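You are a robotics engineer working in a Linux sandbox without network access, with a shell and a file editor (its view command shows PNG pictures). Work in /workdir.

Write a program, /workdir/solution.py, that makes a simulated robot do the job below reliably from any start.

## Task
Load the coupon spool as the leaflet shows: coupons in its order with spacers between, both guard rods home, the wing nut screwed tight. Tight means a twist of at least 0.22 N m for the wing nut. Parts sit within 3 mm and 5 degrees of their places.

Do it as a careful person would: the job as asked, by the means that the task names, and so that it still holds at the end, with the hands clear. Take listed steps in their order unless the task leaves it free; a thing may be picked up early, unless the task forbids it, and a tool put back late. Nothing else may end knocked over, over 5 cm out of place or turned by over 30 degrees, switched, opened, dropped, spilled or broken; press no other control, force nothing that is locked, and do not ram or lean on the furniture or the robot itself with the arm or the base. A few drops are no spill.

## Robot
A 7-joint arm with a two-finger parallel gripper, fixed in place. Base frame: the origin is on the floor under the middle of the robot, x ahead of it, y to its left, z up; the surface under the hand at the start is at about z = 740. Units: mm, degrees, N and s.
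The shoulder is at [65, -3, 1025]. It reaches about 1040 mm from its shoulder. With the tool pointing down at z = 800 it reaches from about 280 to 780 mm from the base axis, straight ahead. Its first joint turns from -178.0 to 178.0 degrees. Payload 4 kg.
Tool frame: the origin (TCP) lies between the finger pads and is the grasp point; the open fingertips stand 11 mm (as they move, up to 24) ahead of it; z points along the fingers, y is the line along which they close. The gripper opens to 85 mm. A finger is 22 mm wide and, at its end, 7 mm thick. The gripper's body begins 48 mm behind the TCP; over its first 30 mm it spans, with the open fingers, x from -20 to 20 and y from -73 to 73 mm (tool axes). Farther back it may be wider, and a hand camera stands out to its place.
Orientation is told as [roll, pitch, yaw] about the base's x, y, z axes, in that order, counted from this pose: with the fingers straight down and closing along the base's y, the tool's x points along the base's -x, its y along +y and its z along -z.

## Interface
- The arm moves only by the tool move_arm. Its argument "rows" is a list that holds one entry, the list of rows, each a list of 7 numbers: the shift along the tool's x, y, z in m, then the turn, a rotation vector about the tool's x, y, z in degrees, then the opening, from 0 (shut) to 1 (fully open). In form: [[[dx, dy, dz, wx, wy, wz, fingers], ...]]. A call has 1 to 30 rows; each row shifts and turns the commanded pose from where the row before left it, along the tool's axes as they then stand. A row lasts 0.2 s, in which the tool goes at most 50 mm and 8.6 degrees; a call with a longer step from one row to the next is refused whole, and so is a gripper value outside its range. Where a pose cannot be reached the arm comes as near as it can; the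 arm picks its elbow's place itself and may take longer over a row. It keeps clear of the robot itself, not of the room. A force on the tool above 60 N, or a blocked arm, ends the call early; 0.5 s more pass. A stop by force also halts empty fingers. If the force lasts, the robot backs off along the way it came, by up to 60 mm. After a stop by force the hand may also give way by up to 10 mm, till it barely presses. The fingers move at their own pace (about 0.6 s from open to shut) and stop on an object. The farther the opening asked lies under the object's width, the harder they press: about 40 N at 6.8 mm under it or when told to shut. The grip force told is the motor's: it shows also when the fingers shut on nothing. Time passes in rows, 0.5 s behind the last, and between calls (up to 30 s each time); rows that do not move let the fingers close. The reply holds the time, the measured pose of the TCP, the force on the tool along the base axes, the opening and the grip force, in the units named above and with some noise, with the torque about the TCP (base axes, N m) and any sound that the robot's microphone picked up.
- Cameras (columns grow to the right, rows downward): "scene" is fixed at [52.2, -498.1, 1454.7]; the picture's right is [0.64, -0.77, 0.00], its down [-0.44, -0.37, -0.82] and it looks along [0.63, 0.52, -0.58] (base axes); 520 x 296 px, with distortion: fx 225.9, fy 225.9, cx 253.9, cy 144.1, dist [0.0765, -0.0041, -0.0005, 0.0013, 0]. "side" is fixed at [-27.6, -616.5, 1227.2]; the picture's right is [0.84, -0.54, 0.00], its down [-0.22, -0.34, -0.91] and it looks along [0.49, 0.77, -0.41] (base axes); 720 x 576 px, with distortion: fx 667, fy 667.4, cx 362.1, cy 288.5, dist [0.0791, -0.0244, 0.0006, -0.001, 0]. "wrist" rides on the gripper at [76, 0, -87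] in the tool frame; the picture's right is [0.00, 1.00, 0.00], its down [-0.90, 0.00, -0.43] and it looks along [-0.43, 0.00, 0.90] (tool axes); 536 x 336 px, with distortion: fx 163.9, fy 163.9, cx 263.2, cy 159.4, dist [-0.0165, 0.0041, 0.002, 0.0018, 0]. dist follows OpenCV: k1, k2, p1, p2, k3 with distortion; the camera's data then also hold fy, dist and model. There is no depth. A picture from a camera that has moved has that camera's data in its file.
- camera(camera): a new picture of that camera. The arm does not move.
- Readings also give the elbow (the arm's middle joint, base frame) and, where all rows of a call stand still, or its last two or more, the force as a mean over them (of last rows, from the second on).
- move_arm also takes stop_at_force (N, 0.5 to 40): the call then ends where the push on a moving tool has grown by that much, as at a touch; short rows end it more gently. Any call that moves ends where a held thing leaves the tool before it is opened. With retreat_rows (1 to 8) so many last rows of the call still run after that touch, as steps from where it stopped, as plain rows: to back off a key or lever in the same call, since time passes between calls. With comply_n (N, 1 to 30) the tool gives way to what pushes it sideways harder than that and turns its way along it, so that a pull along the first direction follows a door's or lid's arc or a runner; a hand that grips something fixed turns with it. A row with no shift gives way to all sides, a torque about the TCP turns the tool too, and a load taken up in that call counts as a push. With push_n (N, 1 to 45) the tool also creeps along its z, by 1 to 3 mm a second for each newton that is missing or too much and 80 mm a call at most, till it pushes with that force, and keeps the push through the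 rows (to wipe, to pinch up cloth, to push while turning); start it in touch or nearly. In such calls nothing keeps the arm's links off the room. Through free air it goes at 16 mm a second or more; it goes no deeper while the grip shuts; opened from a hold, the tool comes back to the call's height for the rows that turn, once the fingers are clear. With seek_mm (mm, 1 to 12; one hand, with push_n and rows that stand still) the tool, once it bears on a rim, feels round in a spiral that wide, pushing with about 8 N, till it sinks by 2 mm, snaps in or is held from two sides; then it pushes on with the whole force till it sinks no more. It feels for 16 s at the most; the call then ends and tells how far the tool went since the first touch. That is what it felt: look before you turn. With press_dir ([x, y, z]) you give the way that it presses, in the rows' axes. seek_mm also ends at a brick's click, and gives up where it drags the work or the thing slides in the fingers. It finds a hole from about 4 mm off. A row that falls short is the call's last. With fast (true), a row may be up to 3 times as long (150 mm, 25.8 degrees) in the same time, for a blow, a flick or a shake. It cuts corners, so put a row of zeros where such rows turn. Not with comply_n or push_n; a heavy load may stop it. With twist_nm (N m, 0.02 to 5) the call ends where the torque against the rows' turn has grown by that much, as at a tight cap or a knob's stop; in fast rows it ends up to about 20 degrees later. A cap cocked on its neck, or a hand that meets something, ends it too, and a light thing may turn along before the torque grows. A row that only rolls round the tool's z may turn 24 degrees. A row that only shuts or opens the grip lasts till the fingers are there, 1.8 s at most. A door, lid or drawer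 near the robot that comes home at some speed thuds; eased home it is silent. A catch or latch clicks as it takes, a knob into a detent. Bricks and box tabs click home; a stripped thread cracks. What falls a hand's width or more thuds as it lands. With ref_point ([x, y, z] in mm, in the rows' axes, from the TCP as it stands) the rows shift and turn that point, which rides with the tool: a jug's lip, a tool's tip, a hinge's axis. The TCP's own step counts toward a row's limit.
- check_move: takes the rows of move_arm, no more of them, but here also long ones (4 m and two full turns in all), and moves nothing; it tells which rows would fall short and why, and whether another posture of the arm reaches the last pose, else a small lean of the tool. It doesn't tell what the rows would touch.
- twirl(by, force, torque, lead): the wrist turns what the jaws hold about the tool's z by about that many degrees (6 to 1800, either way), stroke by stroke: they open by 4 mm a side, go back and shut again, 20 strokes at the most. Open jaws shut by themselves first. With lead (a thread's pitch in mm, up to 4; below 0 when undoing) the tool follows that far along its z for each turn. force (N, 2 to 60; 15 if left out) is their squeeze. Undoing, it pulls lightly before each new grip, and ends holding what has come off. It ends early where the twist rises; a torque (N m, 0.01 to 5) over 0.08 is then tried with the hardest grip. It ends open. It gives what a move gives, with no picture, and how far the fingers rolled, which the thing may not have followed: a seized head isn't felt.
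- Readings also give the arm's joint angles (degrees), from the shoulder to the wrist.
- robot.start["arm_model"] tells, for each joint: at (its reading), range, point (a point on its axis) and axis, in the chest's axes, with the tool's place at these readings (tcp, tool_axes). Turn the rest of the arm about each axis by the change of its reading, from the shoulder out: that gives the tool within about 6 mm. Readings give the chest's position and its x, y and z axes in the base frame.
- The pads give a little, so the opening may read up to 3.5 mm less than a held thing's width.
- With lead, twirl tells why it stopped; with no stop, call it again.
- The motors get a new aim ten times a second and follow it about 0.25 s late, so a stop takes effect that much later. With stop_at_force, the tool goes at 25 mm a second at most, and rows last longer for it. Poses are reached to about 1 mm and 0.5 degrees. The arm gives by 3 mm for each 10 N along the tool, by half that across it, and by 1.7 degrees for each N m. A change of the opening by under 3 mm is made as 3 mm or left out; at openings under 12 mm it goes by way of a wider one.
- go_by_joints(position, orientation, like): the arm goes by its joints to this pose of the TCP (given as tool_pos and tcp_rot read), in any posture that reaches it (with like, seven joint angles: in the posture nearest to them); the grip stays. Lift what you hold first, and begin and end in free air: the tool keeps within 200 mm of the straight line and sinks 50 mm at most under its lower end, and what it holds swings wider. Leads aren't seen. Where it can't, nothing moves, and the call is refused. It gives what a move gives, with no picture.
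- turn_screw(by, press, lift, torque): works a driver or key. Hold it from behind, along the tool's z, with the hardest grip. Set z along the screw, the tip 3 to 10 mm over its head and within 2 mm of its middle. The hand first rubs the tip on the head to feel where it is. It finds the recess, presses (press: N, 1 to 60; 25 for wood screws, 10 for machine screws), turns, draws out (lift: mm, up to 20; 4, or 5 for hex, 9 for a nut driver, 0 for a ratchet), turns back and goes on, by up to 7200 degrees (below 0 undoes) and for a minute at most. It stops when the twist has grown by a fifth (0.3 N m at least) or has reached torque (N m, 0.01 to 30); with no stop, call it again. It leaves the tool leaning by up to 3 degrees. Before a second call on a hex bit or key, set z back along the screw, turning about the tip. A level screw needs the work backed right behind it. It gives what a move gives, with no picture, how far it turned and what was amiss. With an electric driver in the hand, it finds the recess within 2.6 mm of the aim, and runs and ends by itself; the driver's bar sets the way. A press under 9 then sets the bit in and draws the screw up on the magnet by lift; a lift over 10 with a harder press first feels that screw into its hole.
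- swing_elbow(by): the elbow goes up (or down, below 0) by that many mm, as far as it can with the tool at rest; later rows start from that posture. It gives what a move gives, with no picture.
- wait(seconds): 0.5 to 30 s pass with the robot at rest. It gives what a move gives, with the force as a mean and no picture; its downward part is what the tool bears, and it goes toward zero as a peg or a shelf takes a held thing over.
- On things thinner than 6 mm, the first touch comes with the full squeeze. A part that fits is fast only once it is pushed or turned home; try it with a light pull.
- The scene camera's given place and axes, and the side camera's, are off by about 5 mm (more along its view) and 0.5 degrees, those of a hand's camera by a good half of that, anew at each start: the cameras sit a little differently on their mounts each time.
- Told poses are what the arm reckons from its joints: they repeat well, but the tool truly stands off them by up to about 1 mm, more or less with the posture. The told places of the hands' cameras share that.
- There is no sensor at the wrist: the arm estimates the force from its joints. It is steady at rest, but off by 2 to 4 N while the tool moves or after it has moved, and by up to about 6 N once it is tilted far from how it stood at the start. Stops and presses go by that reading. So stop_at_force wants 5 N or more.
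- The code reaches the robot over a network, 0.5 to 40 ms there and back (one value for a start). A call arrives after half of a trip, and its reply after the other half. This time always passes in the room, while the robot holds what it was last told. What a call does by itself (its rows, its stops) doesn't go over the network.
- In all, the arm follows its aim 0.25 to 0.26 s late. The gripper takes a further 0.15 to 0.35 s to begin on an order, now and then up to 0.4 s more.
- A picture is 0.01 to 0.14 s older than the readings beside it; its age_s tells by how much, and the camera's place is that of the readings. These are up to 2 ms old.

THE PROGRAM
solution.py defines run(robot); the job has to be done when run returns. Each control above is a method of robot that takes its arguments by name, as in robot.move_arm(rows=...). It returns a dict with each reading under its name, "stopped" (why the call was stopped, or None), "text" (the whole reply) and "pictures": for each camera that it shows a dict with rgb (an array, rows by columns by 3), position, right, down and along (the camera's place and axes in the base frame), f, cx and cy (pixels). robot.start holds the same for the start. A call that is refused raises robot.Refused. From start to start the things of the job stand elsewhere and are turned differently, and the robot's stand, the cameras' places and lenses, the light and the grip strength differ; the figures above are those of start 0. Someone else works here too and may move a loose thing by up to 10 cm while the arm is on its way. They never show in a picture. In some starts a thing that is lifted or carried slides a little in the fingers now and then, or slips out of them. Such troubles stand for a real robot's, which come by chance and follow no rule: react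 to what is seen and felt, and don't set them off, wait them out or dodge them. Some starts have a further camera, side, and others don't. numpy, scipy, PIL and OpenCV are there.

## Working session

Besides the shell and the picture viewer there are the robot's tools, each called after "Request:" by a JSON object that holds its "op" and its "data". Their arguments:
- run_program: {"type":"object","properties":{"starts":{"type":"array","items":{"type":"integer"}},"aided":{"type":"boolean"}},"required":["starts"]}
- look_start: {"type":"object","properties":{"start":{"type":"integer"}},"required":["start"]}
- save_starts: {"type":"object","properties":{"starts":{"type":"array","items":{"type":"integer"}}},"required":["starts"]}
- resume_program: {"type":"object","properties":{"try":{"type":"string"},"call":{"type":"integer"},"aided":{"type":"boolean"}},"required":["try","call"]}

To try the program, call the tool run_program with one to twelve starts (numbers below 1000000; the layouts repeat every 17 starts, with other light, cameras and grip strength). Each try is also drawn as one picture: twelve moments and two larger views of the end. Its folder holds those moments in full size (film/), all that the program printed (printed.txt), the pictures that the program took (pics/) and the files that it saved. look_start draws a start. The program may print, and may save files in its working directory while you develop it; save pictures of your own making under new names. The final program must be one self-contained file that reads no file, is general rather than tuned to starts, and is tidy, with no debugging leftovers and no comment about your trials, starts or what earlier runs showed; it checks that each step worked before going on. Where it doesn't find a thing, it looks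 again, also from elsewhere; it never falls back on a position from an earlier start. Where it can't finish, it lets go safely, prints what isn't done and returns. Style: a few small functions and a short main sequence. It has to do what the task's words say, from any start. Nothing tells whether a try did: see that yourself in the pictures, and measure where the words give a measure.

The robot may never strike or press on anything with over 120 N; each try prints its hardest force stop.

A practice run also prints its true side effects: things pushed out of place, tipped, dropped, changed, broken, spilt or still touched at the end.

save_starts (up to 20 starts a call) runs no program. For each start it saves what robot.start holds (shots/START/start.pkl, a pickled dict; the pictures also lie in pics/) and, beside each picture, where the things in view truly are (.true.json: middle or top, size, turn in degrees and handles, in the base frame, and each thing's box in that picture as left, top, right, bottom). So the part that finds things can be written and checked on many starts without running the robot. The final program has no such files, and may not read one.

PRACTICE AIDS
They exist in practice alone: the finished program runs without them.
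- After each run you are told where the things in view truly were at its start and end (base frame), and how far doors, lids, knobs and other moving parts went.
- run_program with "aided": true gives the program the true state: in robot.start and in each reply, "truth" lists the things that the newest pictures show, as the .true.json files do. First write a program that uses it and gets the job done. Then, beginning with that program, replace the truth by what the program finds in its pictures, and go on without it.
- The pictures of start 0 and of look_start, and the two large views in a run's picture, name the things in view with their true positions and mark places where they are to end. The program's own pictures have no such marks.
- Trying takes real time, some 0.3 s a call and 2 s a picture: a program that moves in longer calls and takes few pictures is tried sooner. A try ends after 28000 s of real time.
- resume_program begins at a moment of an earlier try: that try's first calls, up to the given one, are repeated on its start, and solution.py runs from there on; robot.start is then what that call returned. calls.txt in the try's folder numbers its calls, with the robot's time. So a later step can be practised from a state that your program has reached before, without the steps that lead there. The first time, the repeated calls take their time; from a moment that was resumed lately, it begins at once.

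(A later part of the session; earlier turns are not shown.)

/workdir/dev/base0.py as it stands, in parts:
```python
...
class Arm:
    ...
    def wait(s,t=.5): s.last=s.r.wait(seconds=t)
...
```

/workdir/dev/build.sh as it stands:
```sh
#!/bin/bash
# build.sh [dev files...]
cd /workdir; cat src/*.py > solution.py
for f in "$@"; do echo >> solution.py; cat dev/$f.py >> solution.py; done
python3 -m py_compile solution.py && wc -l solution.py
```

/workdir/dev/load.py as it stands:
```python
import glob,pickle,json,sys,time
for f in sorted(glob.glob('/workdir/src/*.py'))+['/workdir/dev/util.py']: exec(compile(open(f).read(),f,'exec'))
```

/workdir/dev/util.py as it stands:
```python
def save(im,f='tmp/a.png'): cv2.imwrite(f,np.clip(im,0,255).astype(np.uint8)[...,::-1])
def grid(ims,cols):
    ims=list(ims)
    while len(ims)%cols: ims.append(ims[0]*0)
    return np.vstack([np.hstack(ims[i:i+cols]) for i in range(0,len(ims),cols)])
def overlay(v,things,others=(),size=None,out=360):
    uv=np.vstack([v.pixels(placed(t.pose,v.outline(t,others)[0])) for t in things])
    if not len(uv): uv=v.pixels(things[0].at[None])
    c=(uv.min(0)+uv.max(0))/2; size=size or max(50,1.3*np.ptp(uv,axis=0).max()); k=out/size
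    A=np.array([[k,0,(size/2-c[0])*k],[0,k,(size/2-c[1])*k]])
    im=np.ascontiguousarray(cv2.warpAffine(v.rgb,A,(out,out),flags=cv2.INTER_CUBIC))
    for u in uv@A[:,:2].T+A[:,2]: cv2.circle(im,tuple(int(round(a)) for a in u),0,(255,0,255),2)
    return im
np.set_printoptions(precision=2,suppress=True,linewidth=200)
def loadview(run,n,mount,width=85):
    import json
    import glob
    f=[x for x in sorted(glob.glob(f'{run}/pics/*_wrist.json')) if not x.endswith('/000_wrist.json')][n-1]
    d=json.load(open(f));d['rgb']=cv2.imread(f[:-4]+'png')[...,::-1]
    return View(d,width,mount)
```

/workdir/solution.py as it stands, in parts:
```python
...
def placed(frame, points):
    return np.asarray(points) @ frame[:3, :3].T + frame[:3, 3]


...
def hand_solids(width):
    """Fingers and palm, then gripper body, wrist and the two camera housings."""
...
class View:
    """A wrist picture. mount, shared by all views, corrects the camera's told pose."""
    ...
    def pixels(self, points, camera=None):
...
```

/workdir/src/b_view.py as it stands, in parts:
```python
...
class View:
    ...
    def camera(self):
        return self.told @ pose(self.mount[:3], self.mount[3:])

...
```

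Request:
{"op": "resume_program", "data": {"try": "runs/012_start0", "call": 256, "aided": true}}

```text
start 0: the program ran to its end; ended at 476 s after 83 calls; force stops 0; side effects: none; picture: runs/014_start0/film.png
truly, at the start (base frame, mm): spool base middle [475.0, 111.0, 817.0], turned -95.0 degrees; copper disc coupon middle [442.0, 294.0, 764.0], turned 98.0 degrees; spool spacer middle [302.0, 62.0, 747.0], turned 104.0 degrees; scaled disc coupon middle [554.0, 397.0, 764.0], turned 98.0 degrees; spool spacer middle [364.0, 30.0, 747.0], turned 80.0 degrees; brass disc coupon middle [388.0, 373.0, 764.0], turned 98.0 degrees; spool spacer middle [283.0, -127.0, 747.0], turned 113.0 degrees; coated disc coupon middle [525.0, 305.0, 764.0], turned 98.0 degrees; spool spacer middle [288.0, -57.0, 747.0], turned 94.0 degrees; aluminium disc coupon middle [471.0, 385.0, 764.0], turned 98.0 degrees; spool spacer middle [424.0, -128.0, 747.0], turned -120.0 degrees; top bar middle [572.0, 23.0, 745.0], turned -94.0 degrees; guard rod middle [499.0, -121.0, 818.0], turned 80.0 degrees; guard rod middle [489.0, -180.0, 818.0], turned 80.0 degrees; wing nut middle [425.0, -26.0, 752.0], turned -6.0 degrees; coupon peg board middle [477.0, 342.0, 754.0], turned -82.0 degrees
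truly, at the end (base frame, mm): spool base middle [475.0, 111.0, 817.0], turned -96.0 degrees; copper disc coupon middle [475.0, 111.0, 773.0], turned 75.0 degrees; spool spacer middle [476.0, 110.0, 802.0], turned -27.0 degrees; scaled disc coupon middle [475.0, 111.0, 792.0], turned 69.0 degrees; spool spacer middle [475.0, 111.0, 783.0], turned 84.0 degrees; brass disc coupon middle [476.0, 111.0, 811.0], turned 53.0 degrees; spool spacer middle [475.0, 111.0, 859.0], turned -111.0 degrees; coated disc coupon middle [475.0, 111.0, 830.0], turned 70.0 degrees; spool spacer middle [475.0, 111.0, 840.0], turned -125.0 degrees; aluminium disc coupon middle [475.0, 111.0, 849.0], turned 72.0 degrees; spool spacer middle [476.0, 111.0, 821.0], turned 119.0 degrees; top bar middle [475.0, 111.0, 871.0], turned -96.0 degrees; guard rod middle [469.0, 52.0, 820.0], turned 98.0 degrees; guard rod middle [481.0, 171.0, 820.0], turned 130.0 degrees; wing nut middle [475.0, 111.0, 889.0], turned -156.0 degrees; coupon peg board middle [477.0, 342.0, 754.0], turned -82.0 degrees
-95.0), ('wing nu', 891.0, 105.0)] []
turn6 910.8 104.8 Fz 0.4 Tz -0.05 w 17.7  [('spool b', '', -95.0), ('top bar', '', -95.0), ('wing nu', 891.0, -75.0)] []
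turn7 911.2 104.9 Fz -1.6 Tz -0.06 w 17.7  [('spool b', '', -95.0), ('top bar', '', -95.0), ('wing nu', 890.0, 105.0)] []
turn8 914.8 104.7 Fz 5.0 Tz 0.0 w 7.5  [('spool b', '', -96.0), ('top bar', '', -96.0), ('wing nu', 889.0, -68.0)] []
turn9 913.8 -79.8 Fz -0.7 Tz -0.12 w 7.2 stopped in row 2: the torque g [('spool b', '', -96.0), ('top bar', '', -96.0), ('wing nu', 889.0, -85.0)] []
more0 913.8 -85.3 Fz -1.6 Tz 0.0 w 7.5  [('spool b', '', -96.0), ('top bar', '', -96.0), ('wing nu', 889.0, -85.0)] []
more1 913.8 -91.4 Fz -0.7 Tz 0.08 w 7.5  [('spool b', '', -96.0), ('top bar', '', -96.0), ('wing nu', 889.0, -85.0)] []
more2 913.8 -97.2 Fz -1.4 Tz -0.05 w 7.5  [('spool b', '', -96.0), ('top bar', '', -96.0), ('wing nu', 889.0, -90.0)] []
more3 913.8 -103.2 Fz -0.3 Tz 0.08 w 7.5  [('spool b', '', -96.0), ('top bar', '', -96.0), ('wing nu', 889.0, -96.0)] []
more4 913.8 -109.4 Fz -1.3 Tz -0.07 w 7.2  [('spool b', '', -96.0), ('top bar', '', -96.0), ('wing nu', 889.0, -102.0)] []
more5 913.8 -115.3 Fz -1.7 Tz 0.19 w 7.5  [('spool b', '', -96.0), ('top bar', '', -96.0), ('wing nu', 889.0, -108.0)] []
more6 913.8 -121.5 Fz -0.4 Tz 0.04 w 7.5  [('spool b', '', -96.0), ('top bar', '', -96.0), ('wing nu', 889.0, -114.0)] []
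more7 913.7 -127.2 Fz -0.6 Tz -0.07 w 7.5  [('spool b', '', -96.0), ('top bar', '', -96.0), ('wing nu', 889.0, -120.0)] []
more8 913.7 -133.3 Fz -1.0 Tz 0.01 w 7.5  [('spool b', '', -96.0), ('top bar', '', -96.0), ('wing nu', 889.0, -126.0)] []
more9 913.7 -139.5 Fz -0.9 Tz 0.13 w 7.2  [('spool b', '', -96.0), ('top bar', '', -96.0), ('wing nu', 889.0, -132.0)] []
more10 913.7 -145.2 Fz -0.8 Tz 0.12 w 7.5  [('spool b', '', -96.0), ('top bar', '', -96.0), ('wing nu', 889.0, -138.0)] []
more11 913.7 -151.3 Fz 0.5 Tz 0.04 w 7.5  [('spool b', '', -96.0), ('top bar', '', -96.0), ('wing nu', 889.0, -144.0)] []
more12 913.6 -157.3 Fz -1.2 Tz 0.03 w 7.5  [('spool b', '', -96.0), ('top bar', '', -96.0), ('wing nu', 889.0, -150.0)] []
more13 913.6 -163.3 Fz -1.2 Tz 0.01 w 7.5  [('spool b', '', -96.0), ('top bar', '', -96.0), ('wing nu', 889.0, -156.0)] []
open 913.5 -163.3 Fz -1.4 Tz -0.08 w 54.0  [('spool b', '', -96.0), ('top bar', '', -96.0), ('wing nu', 889.0, -156.0)] []
up 953.6 -163.4 Fz -1.9 Tz -0.14 w 54.0  [('spool b', '', -96.0), ('top bar', '', -96.0), ('wing nu', 889.0, -156.0)] []
```

```bash
cd /workdir && head -16 runs/014_start0/printed.txt | cut -c1-200
```

```text
up 911.2 -75.0 Fz -1.4 Tz -0.08 w 54.3  [('spool b', '', -95.0), ('top bar', '', -95.0), ('wing nu', 895.0, 104.0)] []
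turn0 910.9 104.8 Fz -1.2 Tz 0.01 w 17.7  [('spool b', '', -95.0), ('top bar', '', -95.0), ('wing nu', 894.0, -76.0)] []
turn1 911.1 105.2 Fz 0.0 Tz 0.0 w 17.7  [('spool b', '', -95.0), ('top bar', '', -95.0), ('wing nu', 894.0, 105.0)] []
turn2 910.6 104.6 Fz 0.0 Tz -0.03 w 17.7  [('spool b', '', -95.0), ('top bar', '', -95.0), ('wing nu', 893.0, -75.0)] []
turn3 910.9 104.5 Fz -1.7 Tz 0.0 w 17.7  [('spool b', '', -95.0), ('top bar', '', -95.0), ('wing nu', 893.0, 104.0)] []
turn4 910.8 104.9 Fz -0.4 Tz -0.02 w 17.7  [('spool b', '', -95.0), ('top bar', '', -95.0), ('wing nu', 892.0, -75.0)] []
turn5 910.7 104.8 Fz -0.5 Tz 0.03 w 17.7  [('spool b', '', -95.0), ('top bar', '', -95.0), ('wing nu', 891.0, 105.0)] []
turn6 910.8 104.8 Fz 0.4 Tz -0.05 w 17.7  [('spool b', '', -95.0), ('top bar', '', -95.0), ('wing nu', 891.0, -75.0)] []
turn7 911.2 104.9 Fz -1.6 Tz -0.06 w 17.7  [('spool b', '', -95.0), ('top bar', '', -95.0), ('wing nu', 890.0, 105.0)] []
turn8 914.8 104.7 Fz 5.0 Tz 0.0 w 7.5  [('spool b', '', -96.0), ('top bar', '', -96.0), ('wing nu', 889.0, -68.0)] []
turn9 913.8 -79.8 Fz -0.7 Tz -0.12 w 7.2 stopped in row 2: the torque g [('spool b', '', -96.0), ('top bar', '', -96.0), ('wing nu', 889.0, -85.0)] []
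more0 913.8 -85.3 Fz -1.6 Tz 0.0 w 7.5  [('spool b', '', -96.0), ('top bar', '', -96.0), ('wing nu', 889.0, -85.0)] []
more1 913.8 -91.4 Fz -0.7 Tz 0.08 w 7.5  [('spool b', '', -96.0), ('top bar', '', -96.0), ('wing nu', 889.0, -85.0)] []
more2 913.8 -97.2 Fz -1.4 Tz -0.05 w 7.5  [('spool b', '', -96.0), ('top bar', '', -96.0), ('wing nu', 889.0, -90.0)] []
more3 913.8 -103.2 Fz -0.3 Tz 0.08 w 7.5  [('spool b', '', -96.0), ('top bar', '', -96.0), ('wing nu', 889.0, -96.0)] []
more4 913.8 -109.4 Fz -1.3 Tz -0.07 w 7.2  [('spool b', '', -96.0), ('top bar', '', -96.0), ('wing nu', 889.0, -102.0)] []
```

```bash
cd /workdir && cat > dev/main2.py <<'E'
def run(robot):
    def tr():
        r=robot.camera(camera='side')
        return [(t['centre'][2] if 'nut' in t['name'] else '',t['yaw']) for t in r['truth'] if t['name'] in('wing nut','top bar','spool base')]
    def mv(t,rows,**k):
        r=robot.move_arm(rows=[rows],**k)
        if t: print(t,r['tool_pos'][2],r['tcp_rot'][2],'Fz',r['wrist_force'][2],'Tz',r['wrist_torque'][2],'w',r['width'],(r['stopped'] or '')[:30],tr(),[l for l in r['text'].split('\n') if 'sound' in l or 'hear' in l])
        return r
    O=54/85
    mv('up',[[0,0,-0.03,0,0,0,O]])
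    for d,roll in ((.04,0),(.14,0),(.26,0),(.04,3),(.14,3),(.04,10)):
        n=30 if roll<10 else 15
        a=robot.move_arm(rows=[[[0,0,-d/1000,0,0,roll,O]]*n])['tool_pos'][2]
        b=robot.move_arm(rows=[[[0,0,-d/1000,0,0,-roll,O]]*n])['tool_pos'][2]
        c=robot.move_arm(rows=[[[0,0,2*n*d/1000,0,0,0,O]]])['tool_pos'][2]
        print(d,roll,'want',n*d,a,b,c)
    z=c
    mv('down',[[0,0,(z-911)/1000,0,0,0,O]])
    for k in range(22):
        mv('',[[0,0,0,0,0,0,0]])
        r=mv(f'turn{k}' if k>8 else '',[[0,0,0,0,0,15,0]]*12,twist_nm=.2)
        if r['stopped']: break
        mv('',[[0,0,0,0,0,0,O]]);mv('',[[0,0,0,0,0,-20,O]]*9+[[0,0,.0006*(k<11),0,0,0,O]])
    for k in range(14):
        mv(f'more{k}',[[0,0,0,0,0,3,0]]*2+[[0,0,0,0,0,0,0]]*3)
    mv('open',[[0,0,0,0,0,0,O]])
    mv('up',[[0,0,-.02,0,0,0,O]]*2); robot.camera(camera='wrist')
E
dev/build.sh main2
```

```text
710 solution.py
```

Request:
{"op": "resume_program", "data": {"try": "runs/012_start0", "call": 256, "aided": true}}

```text
start 0: the program ran to its end; ended at 569 s after 104 calls; force stops 0; side effects: none; picture: runs/015_start0/film.png
truly, at the start (base frame, mm): spool base middle [475.0, 111.0, 817.0], turned -95.0 degrees; copper disc coupon middle [442.0, 294.0, 764.0], turned 98.0 degrees; spool spacer middle [302.0, 62.0, 747.0], turned 104.0 degrees; scaled disc coupon middle [554.0, 397.0, 764.0], turned 98.0 degrees; spool spacer middle [364.0, 30.0, 747.0], turned 80.0 degrees; brass disc coupon middle [388.0, 373.0, 764.0], turned 98.0 degrees; spool spacer middle [283.0, -127.0, 747.0], turned 113.0 degrees; coated disc coupon middle [525.0, 305.0, 764.0], turned 98.0 degrees; spool spacer middle [288.0, -57.0, 747.0], turned 94.0 degrees; aluminium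 disc coupon middle [471.0, 385.0, 764.0], turned 98.0 degrees; spool spacer middle [424.0, -128.0, 747.0], turned -120.0 degrees; top bar middle [572.0, 23.0, 745.0], turned -94.0 degrees; guard rod middle [499.0, -121.0, 818.0], turned 80.0 degrees; guard rod middle [489.0, -180.0, 818.0], turned 80.0 degrees; wing nut middle [425.0, -26.0, 752.0], turned -6.0 degrees; coupon peg board middle [477.0, 342.0, 754.0], turned -82.0 degrees
truly, at the end (base frame, mm): spool base middle [475.0, 111.0, 817.0], turned -95.0 degrees; copper disc coupon middle [475.0, 111.0, 773.0], turned 75.0 degrees; spool spacer middle [475.0, 110.0, 802.0], turned -27.0 degrees; scaled disc coupon middle [474.0, 111.0, 792.0], turned 69.0 degrees; spool spacer middle [475.0, 111.0, 783.0], turned 84.0 degrees; brass disc coupon middle [476.0, 111.0, 811.0], turned 52.0 degrees; spool spacer middle [474.0, 111.0, 858.0], turned -112.0 degrees; coated disc coupon middle [475.0, 111.0, 830.0], turned 69.0 degrees; spool spacer middle [475.0, 111.0, 839.0], turned -126.0 degrees; aluminium disc coupon middle [475.0, 111.0, 849.0], turned 70.0 degrees; spool spacer middle [475.0, 110.0, 821.0], turned 118.0 degrees; top bar middle [475.0, 111.0, 870.0], turned -97.0 degrees; guard rod middle [468.0, 52.0, 820.0], turned 96.0 degrees; guard rod middle [482.0, 170.0, 820.0], turned 128.0 degrees; wing nut middle [475.0, 111.0, 887.0], turned 52.0 degrees; coupon peg board middle [477.0, 342.0, 754.0], turned -82.0 degrees
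up 940.5 -75.0 Fz -1.7 Tz 0.02 w 54.3  [('', -95.0), ('', -95.0), (895.0, 104.0)] []
0.04 0 want 1.2 940.0 940.0 937.8
0.14 0 want 4.2 941.1 944.1 935.3
0.26 0 want 7.800000000000001 944.4 953.0 937.3
0.04 3 want 1.2 937.6 937.8 935.2
0.14 3 want 4.2 938.2 940.9 932.9
0.04 10 want 0.6 932.8 932.8 931.8
down 911.0 -75.1 Fz 0.4 Tz -0.06 w 54.3  [('', -95.0), ('', -95.0), (895.0, 104.0)] []
turn9 904.7 104.5 Fz -0.7 Tz -0.13 w 17.7  [('', -95.0), ('', -95.0), (889.0, 103.0)] []
turn10 904.3 104.6 Fz -1.1 Tz -0.02 w 17.7  [('', -95.0), ('', -95.0), (888.0, -77.0)] []
turn11 903.6 105.2 Fz -1.1 Tz -0.15 w 17.7 stopped in row 12: the torque  [('', -95.0), ('', -96.0), (888.0, 105.0)] []
more0 903.6 100.0 Fz 1.0 Tz 0.07 w 17.7  [('', -95.0), ('', -96.0), (888.0, 100.0)] []
more1 903.6 93.7 Fz -0.7 Tz 0.09 w 17.7  [('', -95.0), ('', -96.0), (887.0, 95.0)] []
more2 903.6 88.1 Fz -0.9 Tz -0.01 w 17.7  [('', -95.0), ('', -96.0), (887.0, 90.0)] []
more3 903.5 82.2 Fz -0.6 Tz 0.18 w 17.7  [('', -95.0), ('', -96.0), (887.0, 85.0)] []
more4 903.5 76.0 Fz -1.0 Tz 0.12 w 18.0  [('', -95.0), ('', -96.0), (887.0, 80.0)] []
more5 903.5 69.9 Fz 0.5 Tz 0.07 w 18.0  [('', -95.0), ('', -96.0), (887.0, 78.0)] []
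more6 903.5 63.8 Fz 0.3 Tz 0.16 w 18.0  [('', -95.0), ('', -97.0), (887.0, 78.0)] []
more7 903.5 57.7 Fz -1.2 Tz 0.01 w 17.7  [('', -95.0), ('', -97.0), (887.0, 78.0)] []
more8 903.5 51.9 Fz -1.2 Tz 0.12 w 17.7  [('', -95.0), ('', -97.0), (887.0, 77.0)] []
more9 903.5 46.1 Fz -1.2 Tz 0.05 w 18.0  [('', -95.0), ('', -97.0), (887.0, 75.0)] []
more10 903.5 40.2 Fz 0.1 Tz 0.09 w 18.0  [('', -95.0), ('', -97.0), (887.0, 69.0)] []
more11 903.5 34.0 Fz -0.3 Tz 0.22 w 18.0  [('', -95.0), ('', -97.0), (887.0, 63.0)] []
more12 903.4 28.3 Fz -0.7 Tz -0.11 w 18.0  [('', -95.0), ('', -97.0), (887.0, 58.0)] []
more13 903.4 22.2 Fz -1.3 Tz 0.24 w 18.0  [('', -95.0), ('', -97.0), (887.0, 52.0)] []
open 903.4 21.7 Fz -1.3 Tz -0.03 w 54.3  [('', -95.0), ('', -97.0), (887.0, 52.0)] []
up 943.8 21.7 Fz -2.5 Tz -0.09 w 54.3  [('', -95.0), ('', -97.0), (887.0, 52.0)] []
```

```bash
cd /workdir && head -12 runs/015_start0/printed.txt | cut -c1-200
```

```text
up 940.5 -75.0 Fz -1.7 Tz 0.02 w 54.3  [('', -95.0), ('', -95.0), (895.0, 104.0)] []
0.04 0 want 1.2 940.0 940.0 937.8
0.14 0 want 4.2 941.1 944.1 935.3
0.26 0 want 7.800000000000001 944.4 953.0 937.3
0.04 3 want 1.2 937.6 937.8 935.2
0.14 3 want 4.2 938.2 940.9 932.9
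0.04 10 want 0.6 932.8 932.8 931.8
down 911.0 -75.1 Fz 0.4 Tz -0.06 w 54.3  [('', -95.0), ('', -95.0), (895.0, 104.0)] []
turn9 904.7 104.5 Fz -0.7 Tz -0.13 w 17.7  [('', -95.0), ('', -95.0), (889.0, 103.0)] []
turn10 904.3 104.6 Fz -1.1 Tz -0.02 w 17.7  [('', -95.0), ('', -95.0), (888.0, -77.0)] []
turn11 903.6 105.2 Fz -1.1 Tz -0.15 w 17.7 stopped in row 12: the torque  [('', -95.0), ('', -96.0), (888.0, 105.0)] []
more0 903.6 100.0 Fz 1.0 Tz 0.07 w 17.7  [('', -95.0), ('', -96.0), (888.0, 100.0)] []
```

```bash
cd /workdir && sed -n '324,330p' runs/015_start0/calls.txt; cat > dev/main2.py <<'E'
def run(robot):
    def tr():
        r=robot.camera(camera='side')
        return [(t['centre'][2] if 'nut' in t['name'] else '',t['yaw']) for t in r['truth'] if t['name'] in('wing nut','top bar','spool base')]
    def mv(t,rows,**k):
        r=robot.move_arm(rows=[rows],**k); s=[l for l in r['text'].split('\n') if l.split(':')[0] not in r and 'joints allow' not in l]
        if t:
            r=robot.wait(seconds=4); w=r['wrist_torque']
            print(t,r['tcp_rot'][2],'Fz',r['wrist_force'][2],'Tz',w[2],'w',r['width'],tr(),s)
        return r
    O=54/85
    for k in range(14): mv(f'a{k}',[[0,0,0,0,0,8,0]])
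    mv('open',[[0,0,0,0,0,0,O]])
    mv('back',[[0,0,0,0,0,-21,O]]*10)
    mv('grip',[[0,0,0,0,0,0,0]])
    for k in range(18): mv(f'b{k}',[[0,0,0,0,0,12,0]])
    mv('open',[[0,0,0,0,0,0,O]])
E
dev/build.sh main2
```

```text
324 540.3 s move_arm
325 541.8 s move_arm
326 545.1 s move_arm
327 545.1 s camera
328 546.6 s move_arm
329 546.6 s camera
330 548.2 s move_arm
700 solution.py
```

Request:
{"op": "resume_program", "data": {"try": "runs/015_start0", "call": 327, "aided": true}}

```text
start 0: the program ran to its end; ended at 742 s after 108 calls; force stops 0; side effects: none; picture: runs/016_start0/film.png
truly, at the start (base frame, mm): spool base middle [475.0, 111.0, 817.0], turned -95.0 degrees; copper disc coupon middle [442.0, 294.0, 764.0], turned 98.0 degrees; spool spacer middle [302.0, 62.0, 747.0], turned 104.0 degrees; scaled disc coupon middle [554.0, 397.0, 764.0], turned 98.0 degrees; spool spacer middle [364.0, 30.0, 747.0], turned 80.0 degrees; brass disc coupon middle [388.0, 373.0, 764.0], turned 98.0 degrees; spool spacer middle [283.0, -127.0, 747.0], turned 113.0 degrees; coated disc coupon middle [525.0, 305.0, 764.0], turned 98.0 degrees; spool spacer middle [288.0, -57.0, 747.0], turned 94.0 degrees; aluminium disc coupon middle [471.0, 385.0, 764.0], turned 98.0 degrees; spool spacer middle [424.0, -128.0, 747.0], turned -120.0 degrees; top bar middle [572.0, 23.0, 745.0], turned -94.0 degrees; guard rod middle [499.0, -121.0, 818.0], turned 80.0 degrees; guard rod middle [489.0, -180.0, 818.0], turned 80.0 degrees; wing nut middle [425.0, -26.0, 752.0], turned -6.0 degrees; coupon peg board middle [477.0, 342.0, 754.0], turned -82.0 degrees
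truly, at the end (base frame, mm): spool base middle [475.0, 112.0, 817.0], turned 132.0 degrees; copper disc coupon middle [475.0, 112.0, 773.0], turned -58.0 degrees; spool spacer middle [474.0, 112.0, 801.0], turned -161.0 degrees; scaled disc coupon middle [476.0, 112.0, 792.0], turned -65.0 degrees; spool spacer middle [476.0, 112.0, 783.0], turned -49.0 degrees; brass disc coupon middle [475.0, 112.0, 811.0], turned -82.0 degrees; spool spacer middle [475.0, 113.0, 858.0], turned 113.0 degrees; coated disc coupon middle [476.0, 112.0, 830.0], turned -65.0 degrees; spool spacer middle [476.0, 112.0, 839.0], turned 99.0 degrees; aluminium disc coupon middle [476.0, 112.0, 849.0], turned -64.0 degrees; spool spacer middle [475.0, 112.0, 820.0], turned -16.0 degrees; top bar middle [475.0, 112.0, 870.0], turned 128.0 degrees; guard rod middle [437.0, 158.0, 820.0], turned -37.0 degrees; guard rod middle [513.0, 66.0, 820.0], turned -6.0 degrees; wing nut middle [475.0, 112.0, 887.0], turned -161.0 degrees; coupon peg board middle [477.0, 342.0, 754.0], turned -82.0 degrees
a4 65.7 Fz -0.2 Tz -0.06 w 18.0 [('', -95.0), ('', -96.0), (887.0, 77.0)] []
a5 57.5 Fz 0.0 Tz -0.11 w 17.7 [('', -95.0), ('', -96.0), (887.0, 77.0)] []
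a6 49.8 Fz 0.5 Tz -0.01 w 18.0 [('', -95.0), ('', -97.0), (887.0, 77.0)] []
a7 42.0 Fz -0.9 Tz -0.01 w 18.0 [('', -95.0), ('', -97.0), (887.0, 71.0)] []
a8 34.0 Fz -1.0 Tz 0.12 w 18.0 [('', -95.0), ('', -97.0), (887.0, 63.0)] []
a9 25.8 Fz -2.1 Tz -0.06 w 18.0 [('', -95.0), ('', -97.0), (887.0, 55.0)] []
a10 17.9 Fz 0.1 Tz 0.24 w 18.0 [('', -95.0), ('', -97.0), (887.0, 47.0)] []
a11 10.0 Fz -1.4 Tz 0.03 w 18.0 [('', -95.0), ('', -98.0), (887.0, 40.0)] []
a12 2.0 Fz -1.1 Tz 0.11 w 18.0 [('', -95.0), ('', -98.0), (887.0, 32.0)] []
a13 -5.9 Fz -0.2 Tz 0.0 w 18.0 [('', -95.0), ('', -98.0), (887.0, 24.0)] []
open -6.4 Fz -0.8 Tz -0.09 w 54.9 [('', -95.0), ('', -98.0), (887.0, 24.0)] []
back -156.4 Fz -0.6 Tz -0.07 w 54.3 [('', -95.0), ('', -98.0), (887.0, 24.0)] []
grip -156.4 Fz -0.6 Tz 0.06 w 17.7 [('', -95.0), ('', -98.0), (887.0, 24.0)] []
b0 -168.3 Fz -0.8 Tz 0.04 w 18.0 [('', -95.0), ('', -98.0), (887.0, 24.0)] []
b1 179.8 Fz 0.1 Tz 0.11 w 17.7 [('', -95.0), ('', -98.0), (887.0, 24.0)] []
b2 168.2 Fz -0.5 Tz 0.28 w 18.0 [('', -95.0), ('', -99.0), (887.0, 18.0)] []
b3 155.9 Fz 1.7 Tz 0.19 w 18.0 [('', -95.0), ('', -99.0), (887.0, 6.0)] []
b4 144.0 Fz -1.1 Tz 0.28 w 18.0 [('', -95.0), ('', -99.0), (887.0, -6.0)] []
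b5 132.1 Fz -4.2 Tz 0.08 w 18.0 [('', -96.0), ('', -100.0), (887.0, -18.0)] []
b6 120.2 Fz -4.0 Tz 0.2 w 18.0 [('', -99.0), ('', -104.0), (887.0, -30.0)] []
b7 108.6 Fz -5.8 Tz 0.37 w 18.0 [('', -108.0), ('', -112.0), (887.0, -41.0)] []
b8 96.9 Fz -2.6 Tz 0.52 w 18.0 [('', -119.0), ('', -124.0), (887.0, -52.0)] []
b9 84.4 Fz -2.1 Tz 0.37 w 18.0 [('', -132.0), ('', -136.0), (887.0, -65.0)] []
b10 72.6 Fz -1.2 Tz 0.55 w 18.0 [('', -144.0), ('', -148.0), (887.0, -76.0)] []
b11 60.2 Fz -1.0 Tz 0.34 w 18.0 [('', -156.0), ('', -161.0), (887.0, -89.0)] []
b12 48.5 Fz -1.1 Tz 0.24 w 18.0 [('', -168.0), ('', -172.0), (887.0, -101.0)] []
b13 36.4 Fz -0.8 Tz 0.36 w 18.0 [('', 180.0), ('', 176.0), (887.0, -113.0)] []
b14 24.8 Fz -1.4 Tz 0.43 w 18.0 [('', 169.0), ('', 164.0), (887.0, -124.0)] []
b15 12.4 Fz -0.9 Tz 0.46 w 18.0 [('', 156.0), ('', 152.0), (887.0, -136.0)] []
b16 0.7 Fz -0.5 Tz 0.44 w 18.0 [('', 144.0), ('', 140.0), (887.0, -148.0)] []
b17 -11.4 Fz -4.7 Tz 0.46 w 18.0 [('', 132.0), ('', 128.0), (887.0, -160.0)] []
open -12.4 Fz -0.4 Tz -0.13 w 54.0 [('', 132.0), ('', 128.0), (887.0, -161.0)] []
```

```bash
cd /workdir && head -18 runs/016_start0/printed.txt | cut -c1-200
```

```text
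a0 97.9 Fz -0.6 Tz -0.09 w 17.7 [('', -95.0), ('', -96.0), (887.0, 99.0)] []
a1 89.7 Fz -0.4 Tz -0.04 w 17.7 [('', -95.0), ('', -96.0), (887.0, 92.0)] []
a2 81.8 Fz -1.1 Tz -0.07 w 17.7 [('', -95.0), ('', -96.0), (887.0, 85.0)] []
a3 73.8 Fz 1.7 Tz 0.08 w 18.0 [('', -95.0), ('', -96.0), (887.0, 79.0)] []
a4 65.7 Fz -0.2 Tz -0.06 w 18.0 [('', -95.0), ('', -96.0), (887.0, 77.0)] []
a5 57.5 Fz 0.0 Tz -0.11 w 17.7 [('', -95.0), ('', -96.0), (887.0, 77.0)] []
a6 49.8 Fz 0.5 Tz -0.01 w 18.0 [('', -95.0), ('', -97.0), (887.0, 77.0)] []
a7 42.0 Fz -0.9 Tz -0.01 w 18.0 [('', -95.0), ('', -97.0), (887.0, 71.0)] []
a8 34.0 Fz -1.0 Tz 0.12 w 18.0 [('', -95.0), ('', -97.0), (887.0, 63.0)] []
a9 25.8 Fz -2.1 Tz -0.06 w 18.0 [('', -95.0), ('', -97.0), (887.0, 55.0)] []
a10 17.9 Fz 0.1 Tz 0.24 w 18.0 [('', -95.0), ('', -97.0), (887.0, 47.0)] []
a11 10.0 Fz -1.4 Tz 0.03 w 18.0 [('', -95.0), ('', -98.0), (887.0, 40.0)] []
a12 2.0 Fz -1.1 Tz 0.11 w 18.0 [('', -95.0), ('', -98.0), (887.0, 32.0)] []
a13 -5.9 Fz -0.2 Tz 0.0 w 18.0 [('', -95.0), ('', -98.0), (887.0, 24.0)] []
open -6.4 Fz -0.8 Tz -0.09 w 54.9 [('', -95.0), ('', -98.0), (887.0, 24.0)] []
back -156.4 Fz -0.6 Tz -0.07 w 54.3 [('', -95.0), ('', -98.0), (887.0, 24.0)] []
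grip -156.4 Fz -0.6 Tz 0.06 w 17.7 [('', -95.0), ('', -98.0), (887.0, 24.0)] []
b0 -168.3 Fz -0.8 Tz 0.04 w 18.0 [('', -95.0), ('', -98.0), (887.0, 24.0)] []
```

```bash
cd /workdir && cat > dev/main2.py <<'E'
import numpy as np
def run(robot):
    def tr():
        r=robot.camera(camera='side')
        return [t['yaw'] for t in r['truth'] if t['name'] in('wing nut','top bar','spool base')]
    def mv(t,rows,**k):
        r=robot.move_arm(rows=[rows],**k); s=(r['stopped'] or '')[:22]
        if t:
            w=[r['wrist_torque'][2]]+[robot.wait(seconds=.5)['wrist_torque'][2] for i in range(7)]
            print(t,r['tcp_rot'][2],'Tz',w,round(np.mean(w),2),'w',r['width'],tr(),s)
        return r
    O=54/85; gone=0; last=105
    mv('open',[[0,0,0,0,0,0,O]]);mv('',[[0,0,0,0,0,-20,O]]*9);mv('grip',[[0,0,0,0,0,0,0]])
    for T in (.2,.2,.25,.25,.3,.3,.35,.35,.4,.4,.5,.5,.6):
        r=mv(f'T{T}',[[0,0,0,0,0,3,0]]*30,twist_nm=T)
        if r['joint angles'][6]<-90: break
        mv('',[[0,0,0,0,0,-4,0]]*2)
    mv('open',[[0,0,0,0,0,0,O]])
E
dev/build.sh main2
```

```text
701 solution.py
```

Request:
{"op": "resume_program", "data": {"try": "runs/015_start0", "call": 327, "aided": true}}

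```text
start 0: the program ran to its end; ended at 714 s after 158 calls; force stops 0; side effects: none; picture: runs/017_start0/film.png
truly, at the start (base frame, mm): spool base middle [475.0, 111.0, 817.0], turned -95.0 degrees; copper disc coupon middle [442.0, 294.0, 764.0], turned 98.0 degrees; spool spacer middle [302.0, 62.0, 747.0], turned 104.0 degrees; scaled disc coupon middle [554.0, 397.0, 764.0], turned 98.0 degrees; spool spacer middle [364.0, 30.0, 747.0], turned 80.0 degrees; brass disc coupon middle [388.0, 373.0, 764.0], turned 98.0 degrees; spool spacer middle [283.0, -127.0, 747.0], turned 113.0 degrees; coated disc coupon middle [525.0, 305.0, 764.0], turned 98.0 degrees; spool spacer middle [288.0, -57.0, 747.0], turned 94.0 degrees; aluminium disc coupon middle [471.0, 385.0, 764.0], turned 98.0 degrees; spool spacer middle [424.0, -128.0, 747.0], turned -120.0 degrees; top bar middle [572.0, 23.0, 745.0], turned -94.0 degrees; guard rod middle [499.0, -121.0, 818.0], turned 80.0 degrees; guard rod middle [489.0, -180.0, 818.0], turned 80.0 degrees; wing nut middle [425.0, -26.0, 752.0], turned -6.0 degrees; coupon peg board middle [477.0, 342.0, 754.0], turned -82.0 degrees
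truly, at the end (base frame, mm): spool base middle [475.0, 111.0, 817.0], turned -95.0 degrees; copper disc coupon middle [475.0, 111.0, 773.0], turned 75.0 degrees; spool spacer middle [475.0, 110.0, 802.0], turned -28.0 degrees; scaled disc coupon middle [474.0, 111.0, 792.0], turned 69.0 degrees; spool spacer middle [475.0, 111.0, 783.0], turned 84.0 degrees; brass disc coupon middle [476.0, 111.0, 811.0], turned 52.0 degrees; spool spacer middle [475.0, 111.0, 858.0], turned -112.0 degrees; coated disc coupon middle [475.0, 111.0, 830.0], turned 69.0 degrees; spool spacer middle [475.0, 111.0, 839.0], turned -126.0 degrees; aluminium disc coupon middle [475.0, 111.0, 849.0], turned 70.0 degrees; spool spacer middle [475.0, 110.0, 821.0], turned 118.0 degrees; top bar middle [475.0, 111.0, 870.0], turned -97.0 degrees; guard rod middle [468.0, 51.0, 820.0], turned 97.0 degrees; guard rod middle [482.0, 170.0, 820.0], turned 128.0 degrees; wing nut middle [475.0, 111.0, 887.0], turned 29.0 degrees; coupon peg board middle [477.0, 342.0, 754.0], turned -82.0 degrees
open 105.7 Tz [-0.05, -0.04, -0.04, -0.03, -0.03, -0.03, -0.03, -0.05] -0.04 w 54.3 [-95.0, -96.0, 105.0] 
grip -74.1 Tz [-0.16, -0.15, -0.15, -0.18, -0.18, -0.19, -0.16, -0.17] -0.17 w 17.7 [-95.0, -96.0, 105.0] 
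T0.2 -76.6 Tz [-0.13, -0.1, -0.07, -0.07, -0.07, -0.08, -0.03, -0.07] -0.08 w 17.7 [-95.0, -96.0, 103.0] stopped in row 3: the 
T0.2 -72.5 Tz [-0.18, -0.16, -0.13, -0.1, -0.14, -0.11, -0.1, -0.11] -0.13 w 17.7 [-95.0, -96.0, 107.0] stopped in row 3: the 
T0.25 -88.5 Tz [-0.28, -0.13, -0.09, -0.1, -0.1, -0.1, -0.09, -0.13] -0.13 w 17.7 [-95.0, -96.0, 92.0] stopped in row 10: the
T0.25 -82.4 Tz [-0.18, -0.07, -0.05, -0.03, -0.01, 0.01, -0.01, -0.02] -0.04 w 17.7 [-95.0, -96.0, 98.0] stopped in row 3: the 
T0.3 -96.7 Tz [-0.12, -0.1, -0.01, -0.07, -0.01, -0.01, 0.01, 0.03] -0.03 w 17.7 [-95.0, -96.0, 86.0] stopped in row 9: the 
T0.3 -105.9 Tz [-0.07, -0.09, -0.05, -0.06, 0.01, -0.04, -0.02, 0.02] -0.04 w 18.0 [-95.0, -96.0, 79.0] stopped in row 7: the 
T0.35 -136.1 Tz [-0.02, -0.01, 0.0, 0.03, 0.1, 0.18, 0.2, 0.06] 0.07 w 18.0 [-95.0, -96.0, 72.0] stopped in row 14: the
T0.35 -147.5 Tz [-0.03, -0.02, 0.13, -0.04, 0.04, 0.17, 0.01, 0.01] 0.03 w 18.0 [-95.0, -96.0, 60.0] stopped in row 8: the 
T0.4 -150.0 Tz [-0.08, -0.13, -0.12, -0.06, 0.04, 0.07, 0.06, 0.06] -0.02 w 18.0 [-95.0, -97.0, 59.0] stopped in row 5: the 
T0.4 -150.5 Tz [-0.06, -0.08, -0.02, 0.0, 0.05, 0.06, 0.08, 0.08] 0.01 w 18.0 [-95.0, -97.0, 58.0] stopped in row 4: the 
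T0.5 -154.9 Tz [-0.17, -0.04, 0.01, 0.05, 0.05, 0.04, 0.05, 0.03] 0.0 w 18.0 [-95.0, -97.0, 54.0] stopped in row 5: the 
T0.5 -175.4 Tz [-0.05, 0.18, 0.18, 0.16, 0.14, 0.13, 0.13, 0.17] 0.13 w 18.0 [-95.0, -97.0, 34.0] stopped in row 11: the
T0.6 179.3 Tz [0.04, 0.12, 0.17, 0.26, 0.11, 0.28, 0.31, 0.15] 0.18 w 18.0 [-95.0, -97.0, 29.0] stopped in row 6: the 
open -172.8 Tz [-0.04, -0.05, -0.03, -0.04, -0.03, -0.04, -0.05, -0.06] -0.04 w 53.7 [-95.0, -97.0, 29.0]
```

```bash
cd /workdir
cat > tmp/t.py <<'E'
exec(open('dev/load.py').read())
MAP_STEP=2.0; MAP_CORNER=np.array([60.,-460.]); MAP_SIZE=(430,660)
def top_view(views,height):
    cells=np.indices(MAP_SIZE).transpose(1,2,0)*MAP_STEP+MAP_CORNER
    points=np.dstack([cells,np.full(MAP_SIZE,height)])
    layers=[]
    for v in views:
        im=np.log(v.rgb+12)
        mask=np.zeros(im.shape[:2],np.uint8)
        for s in hand_solids(v.width)[:7]:
            cv2.fillConvexPoly(mask,cv2.convexHull(v.pixels(placed(v.tool,s.points)).astype(np.int32)),1)
        im[cv2.dilate(mask,np.ones((9,9)))>0]=np.nan
        l=cv2.remap(im,v.pixels(points).astype(np.float32),None,cv2.INTER_LINEAR,borderValue=[np.nan]*3)
        ray=points-v.camera[:3,3]
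        l[norm(ray[...,:2],axis=2)>-1.35*ray[...,2]]=np.nan
        layers.append(l)
    L=np.sort(layers,0); n=np.isfinite(L).sum(0,keepdims=True)
    return (np.take_along_axis(L,np.maximum(n-1,0)//2,0)+np.take_along_axis(L,n//2-(n==len(L))*0,0))[0]/2,n[0,...,0]
ims=[];fe=[]
for s in range(18,24):
    log,tr=pickle.load(open(f'runs/006_start{s}/log.pkl','rb'))
    m=np.zeros(6); V=[View(l['pic'],l['width'],m) for l in log if l['tag']=='survey']
    t=time.time(); M,n=top_view(V,754); print(time.time()-t)
    ims.append(np.nan_to_num(np.exp(M)-12)[::-1,::-1])
save(grid(ims,3))
E
python3 tmp/t.py
```

```text
0.3127565383911133
0.1991729736328125
0.1957869529724121
0.18882179260253906
0.1892545223236084
0.18582963943481445
```

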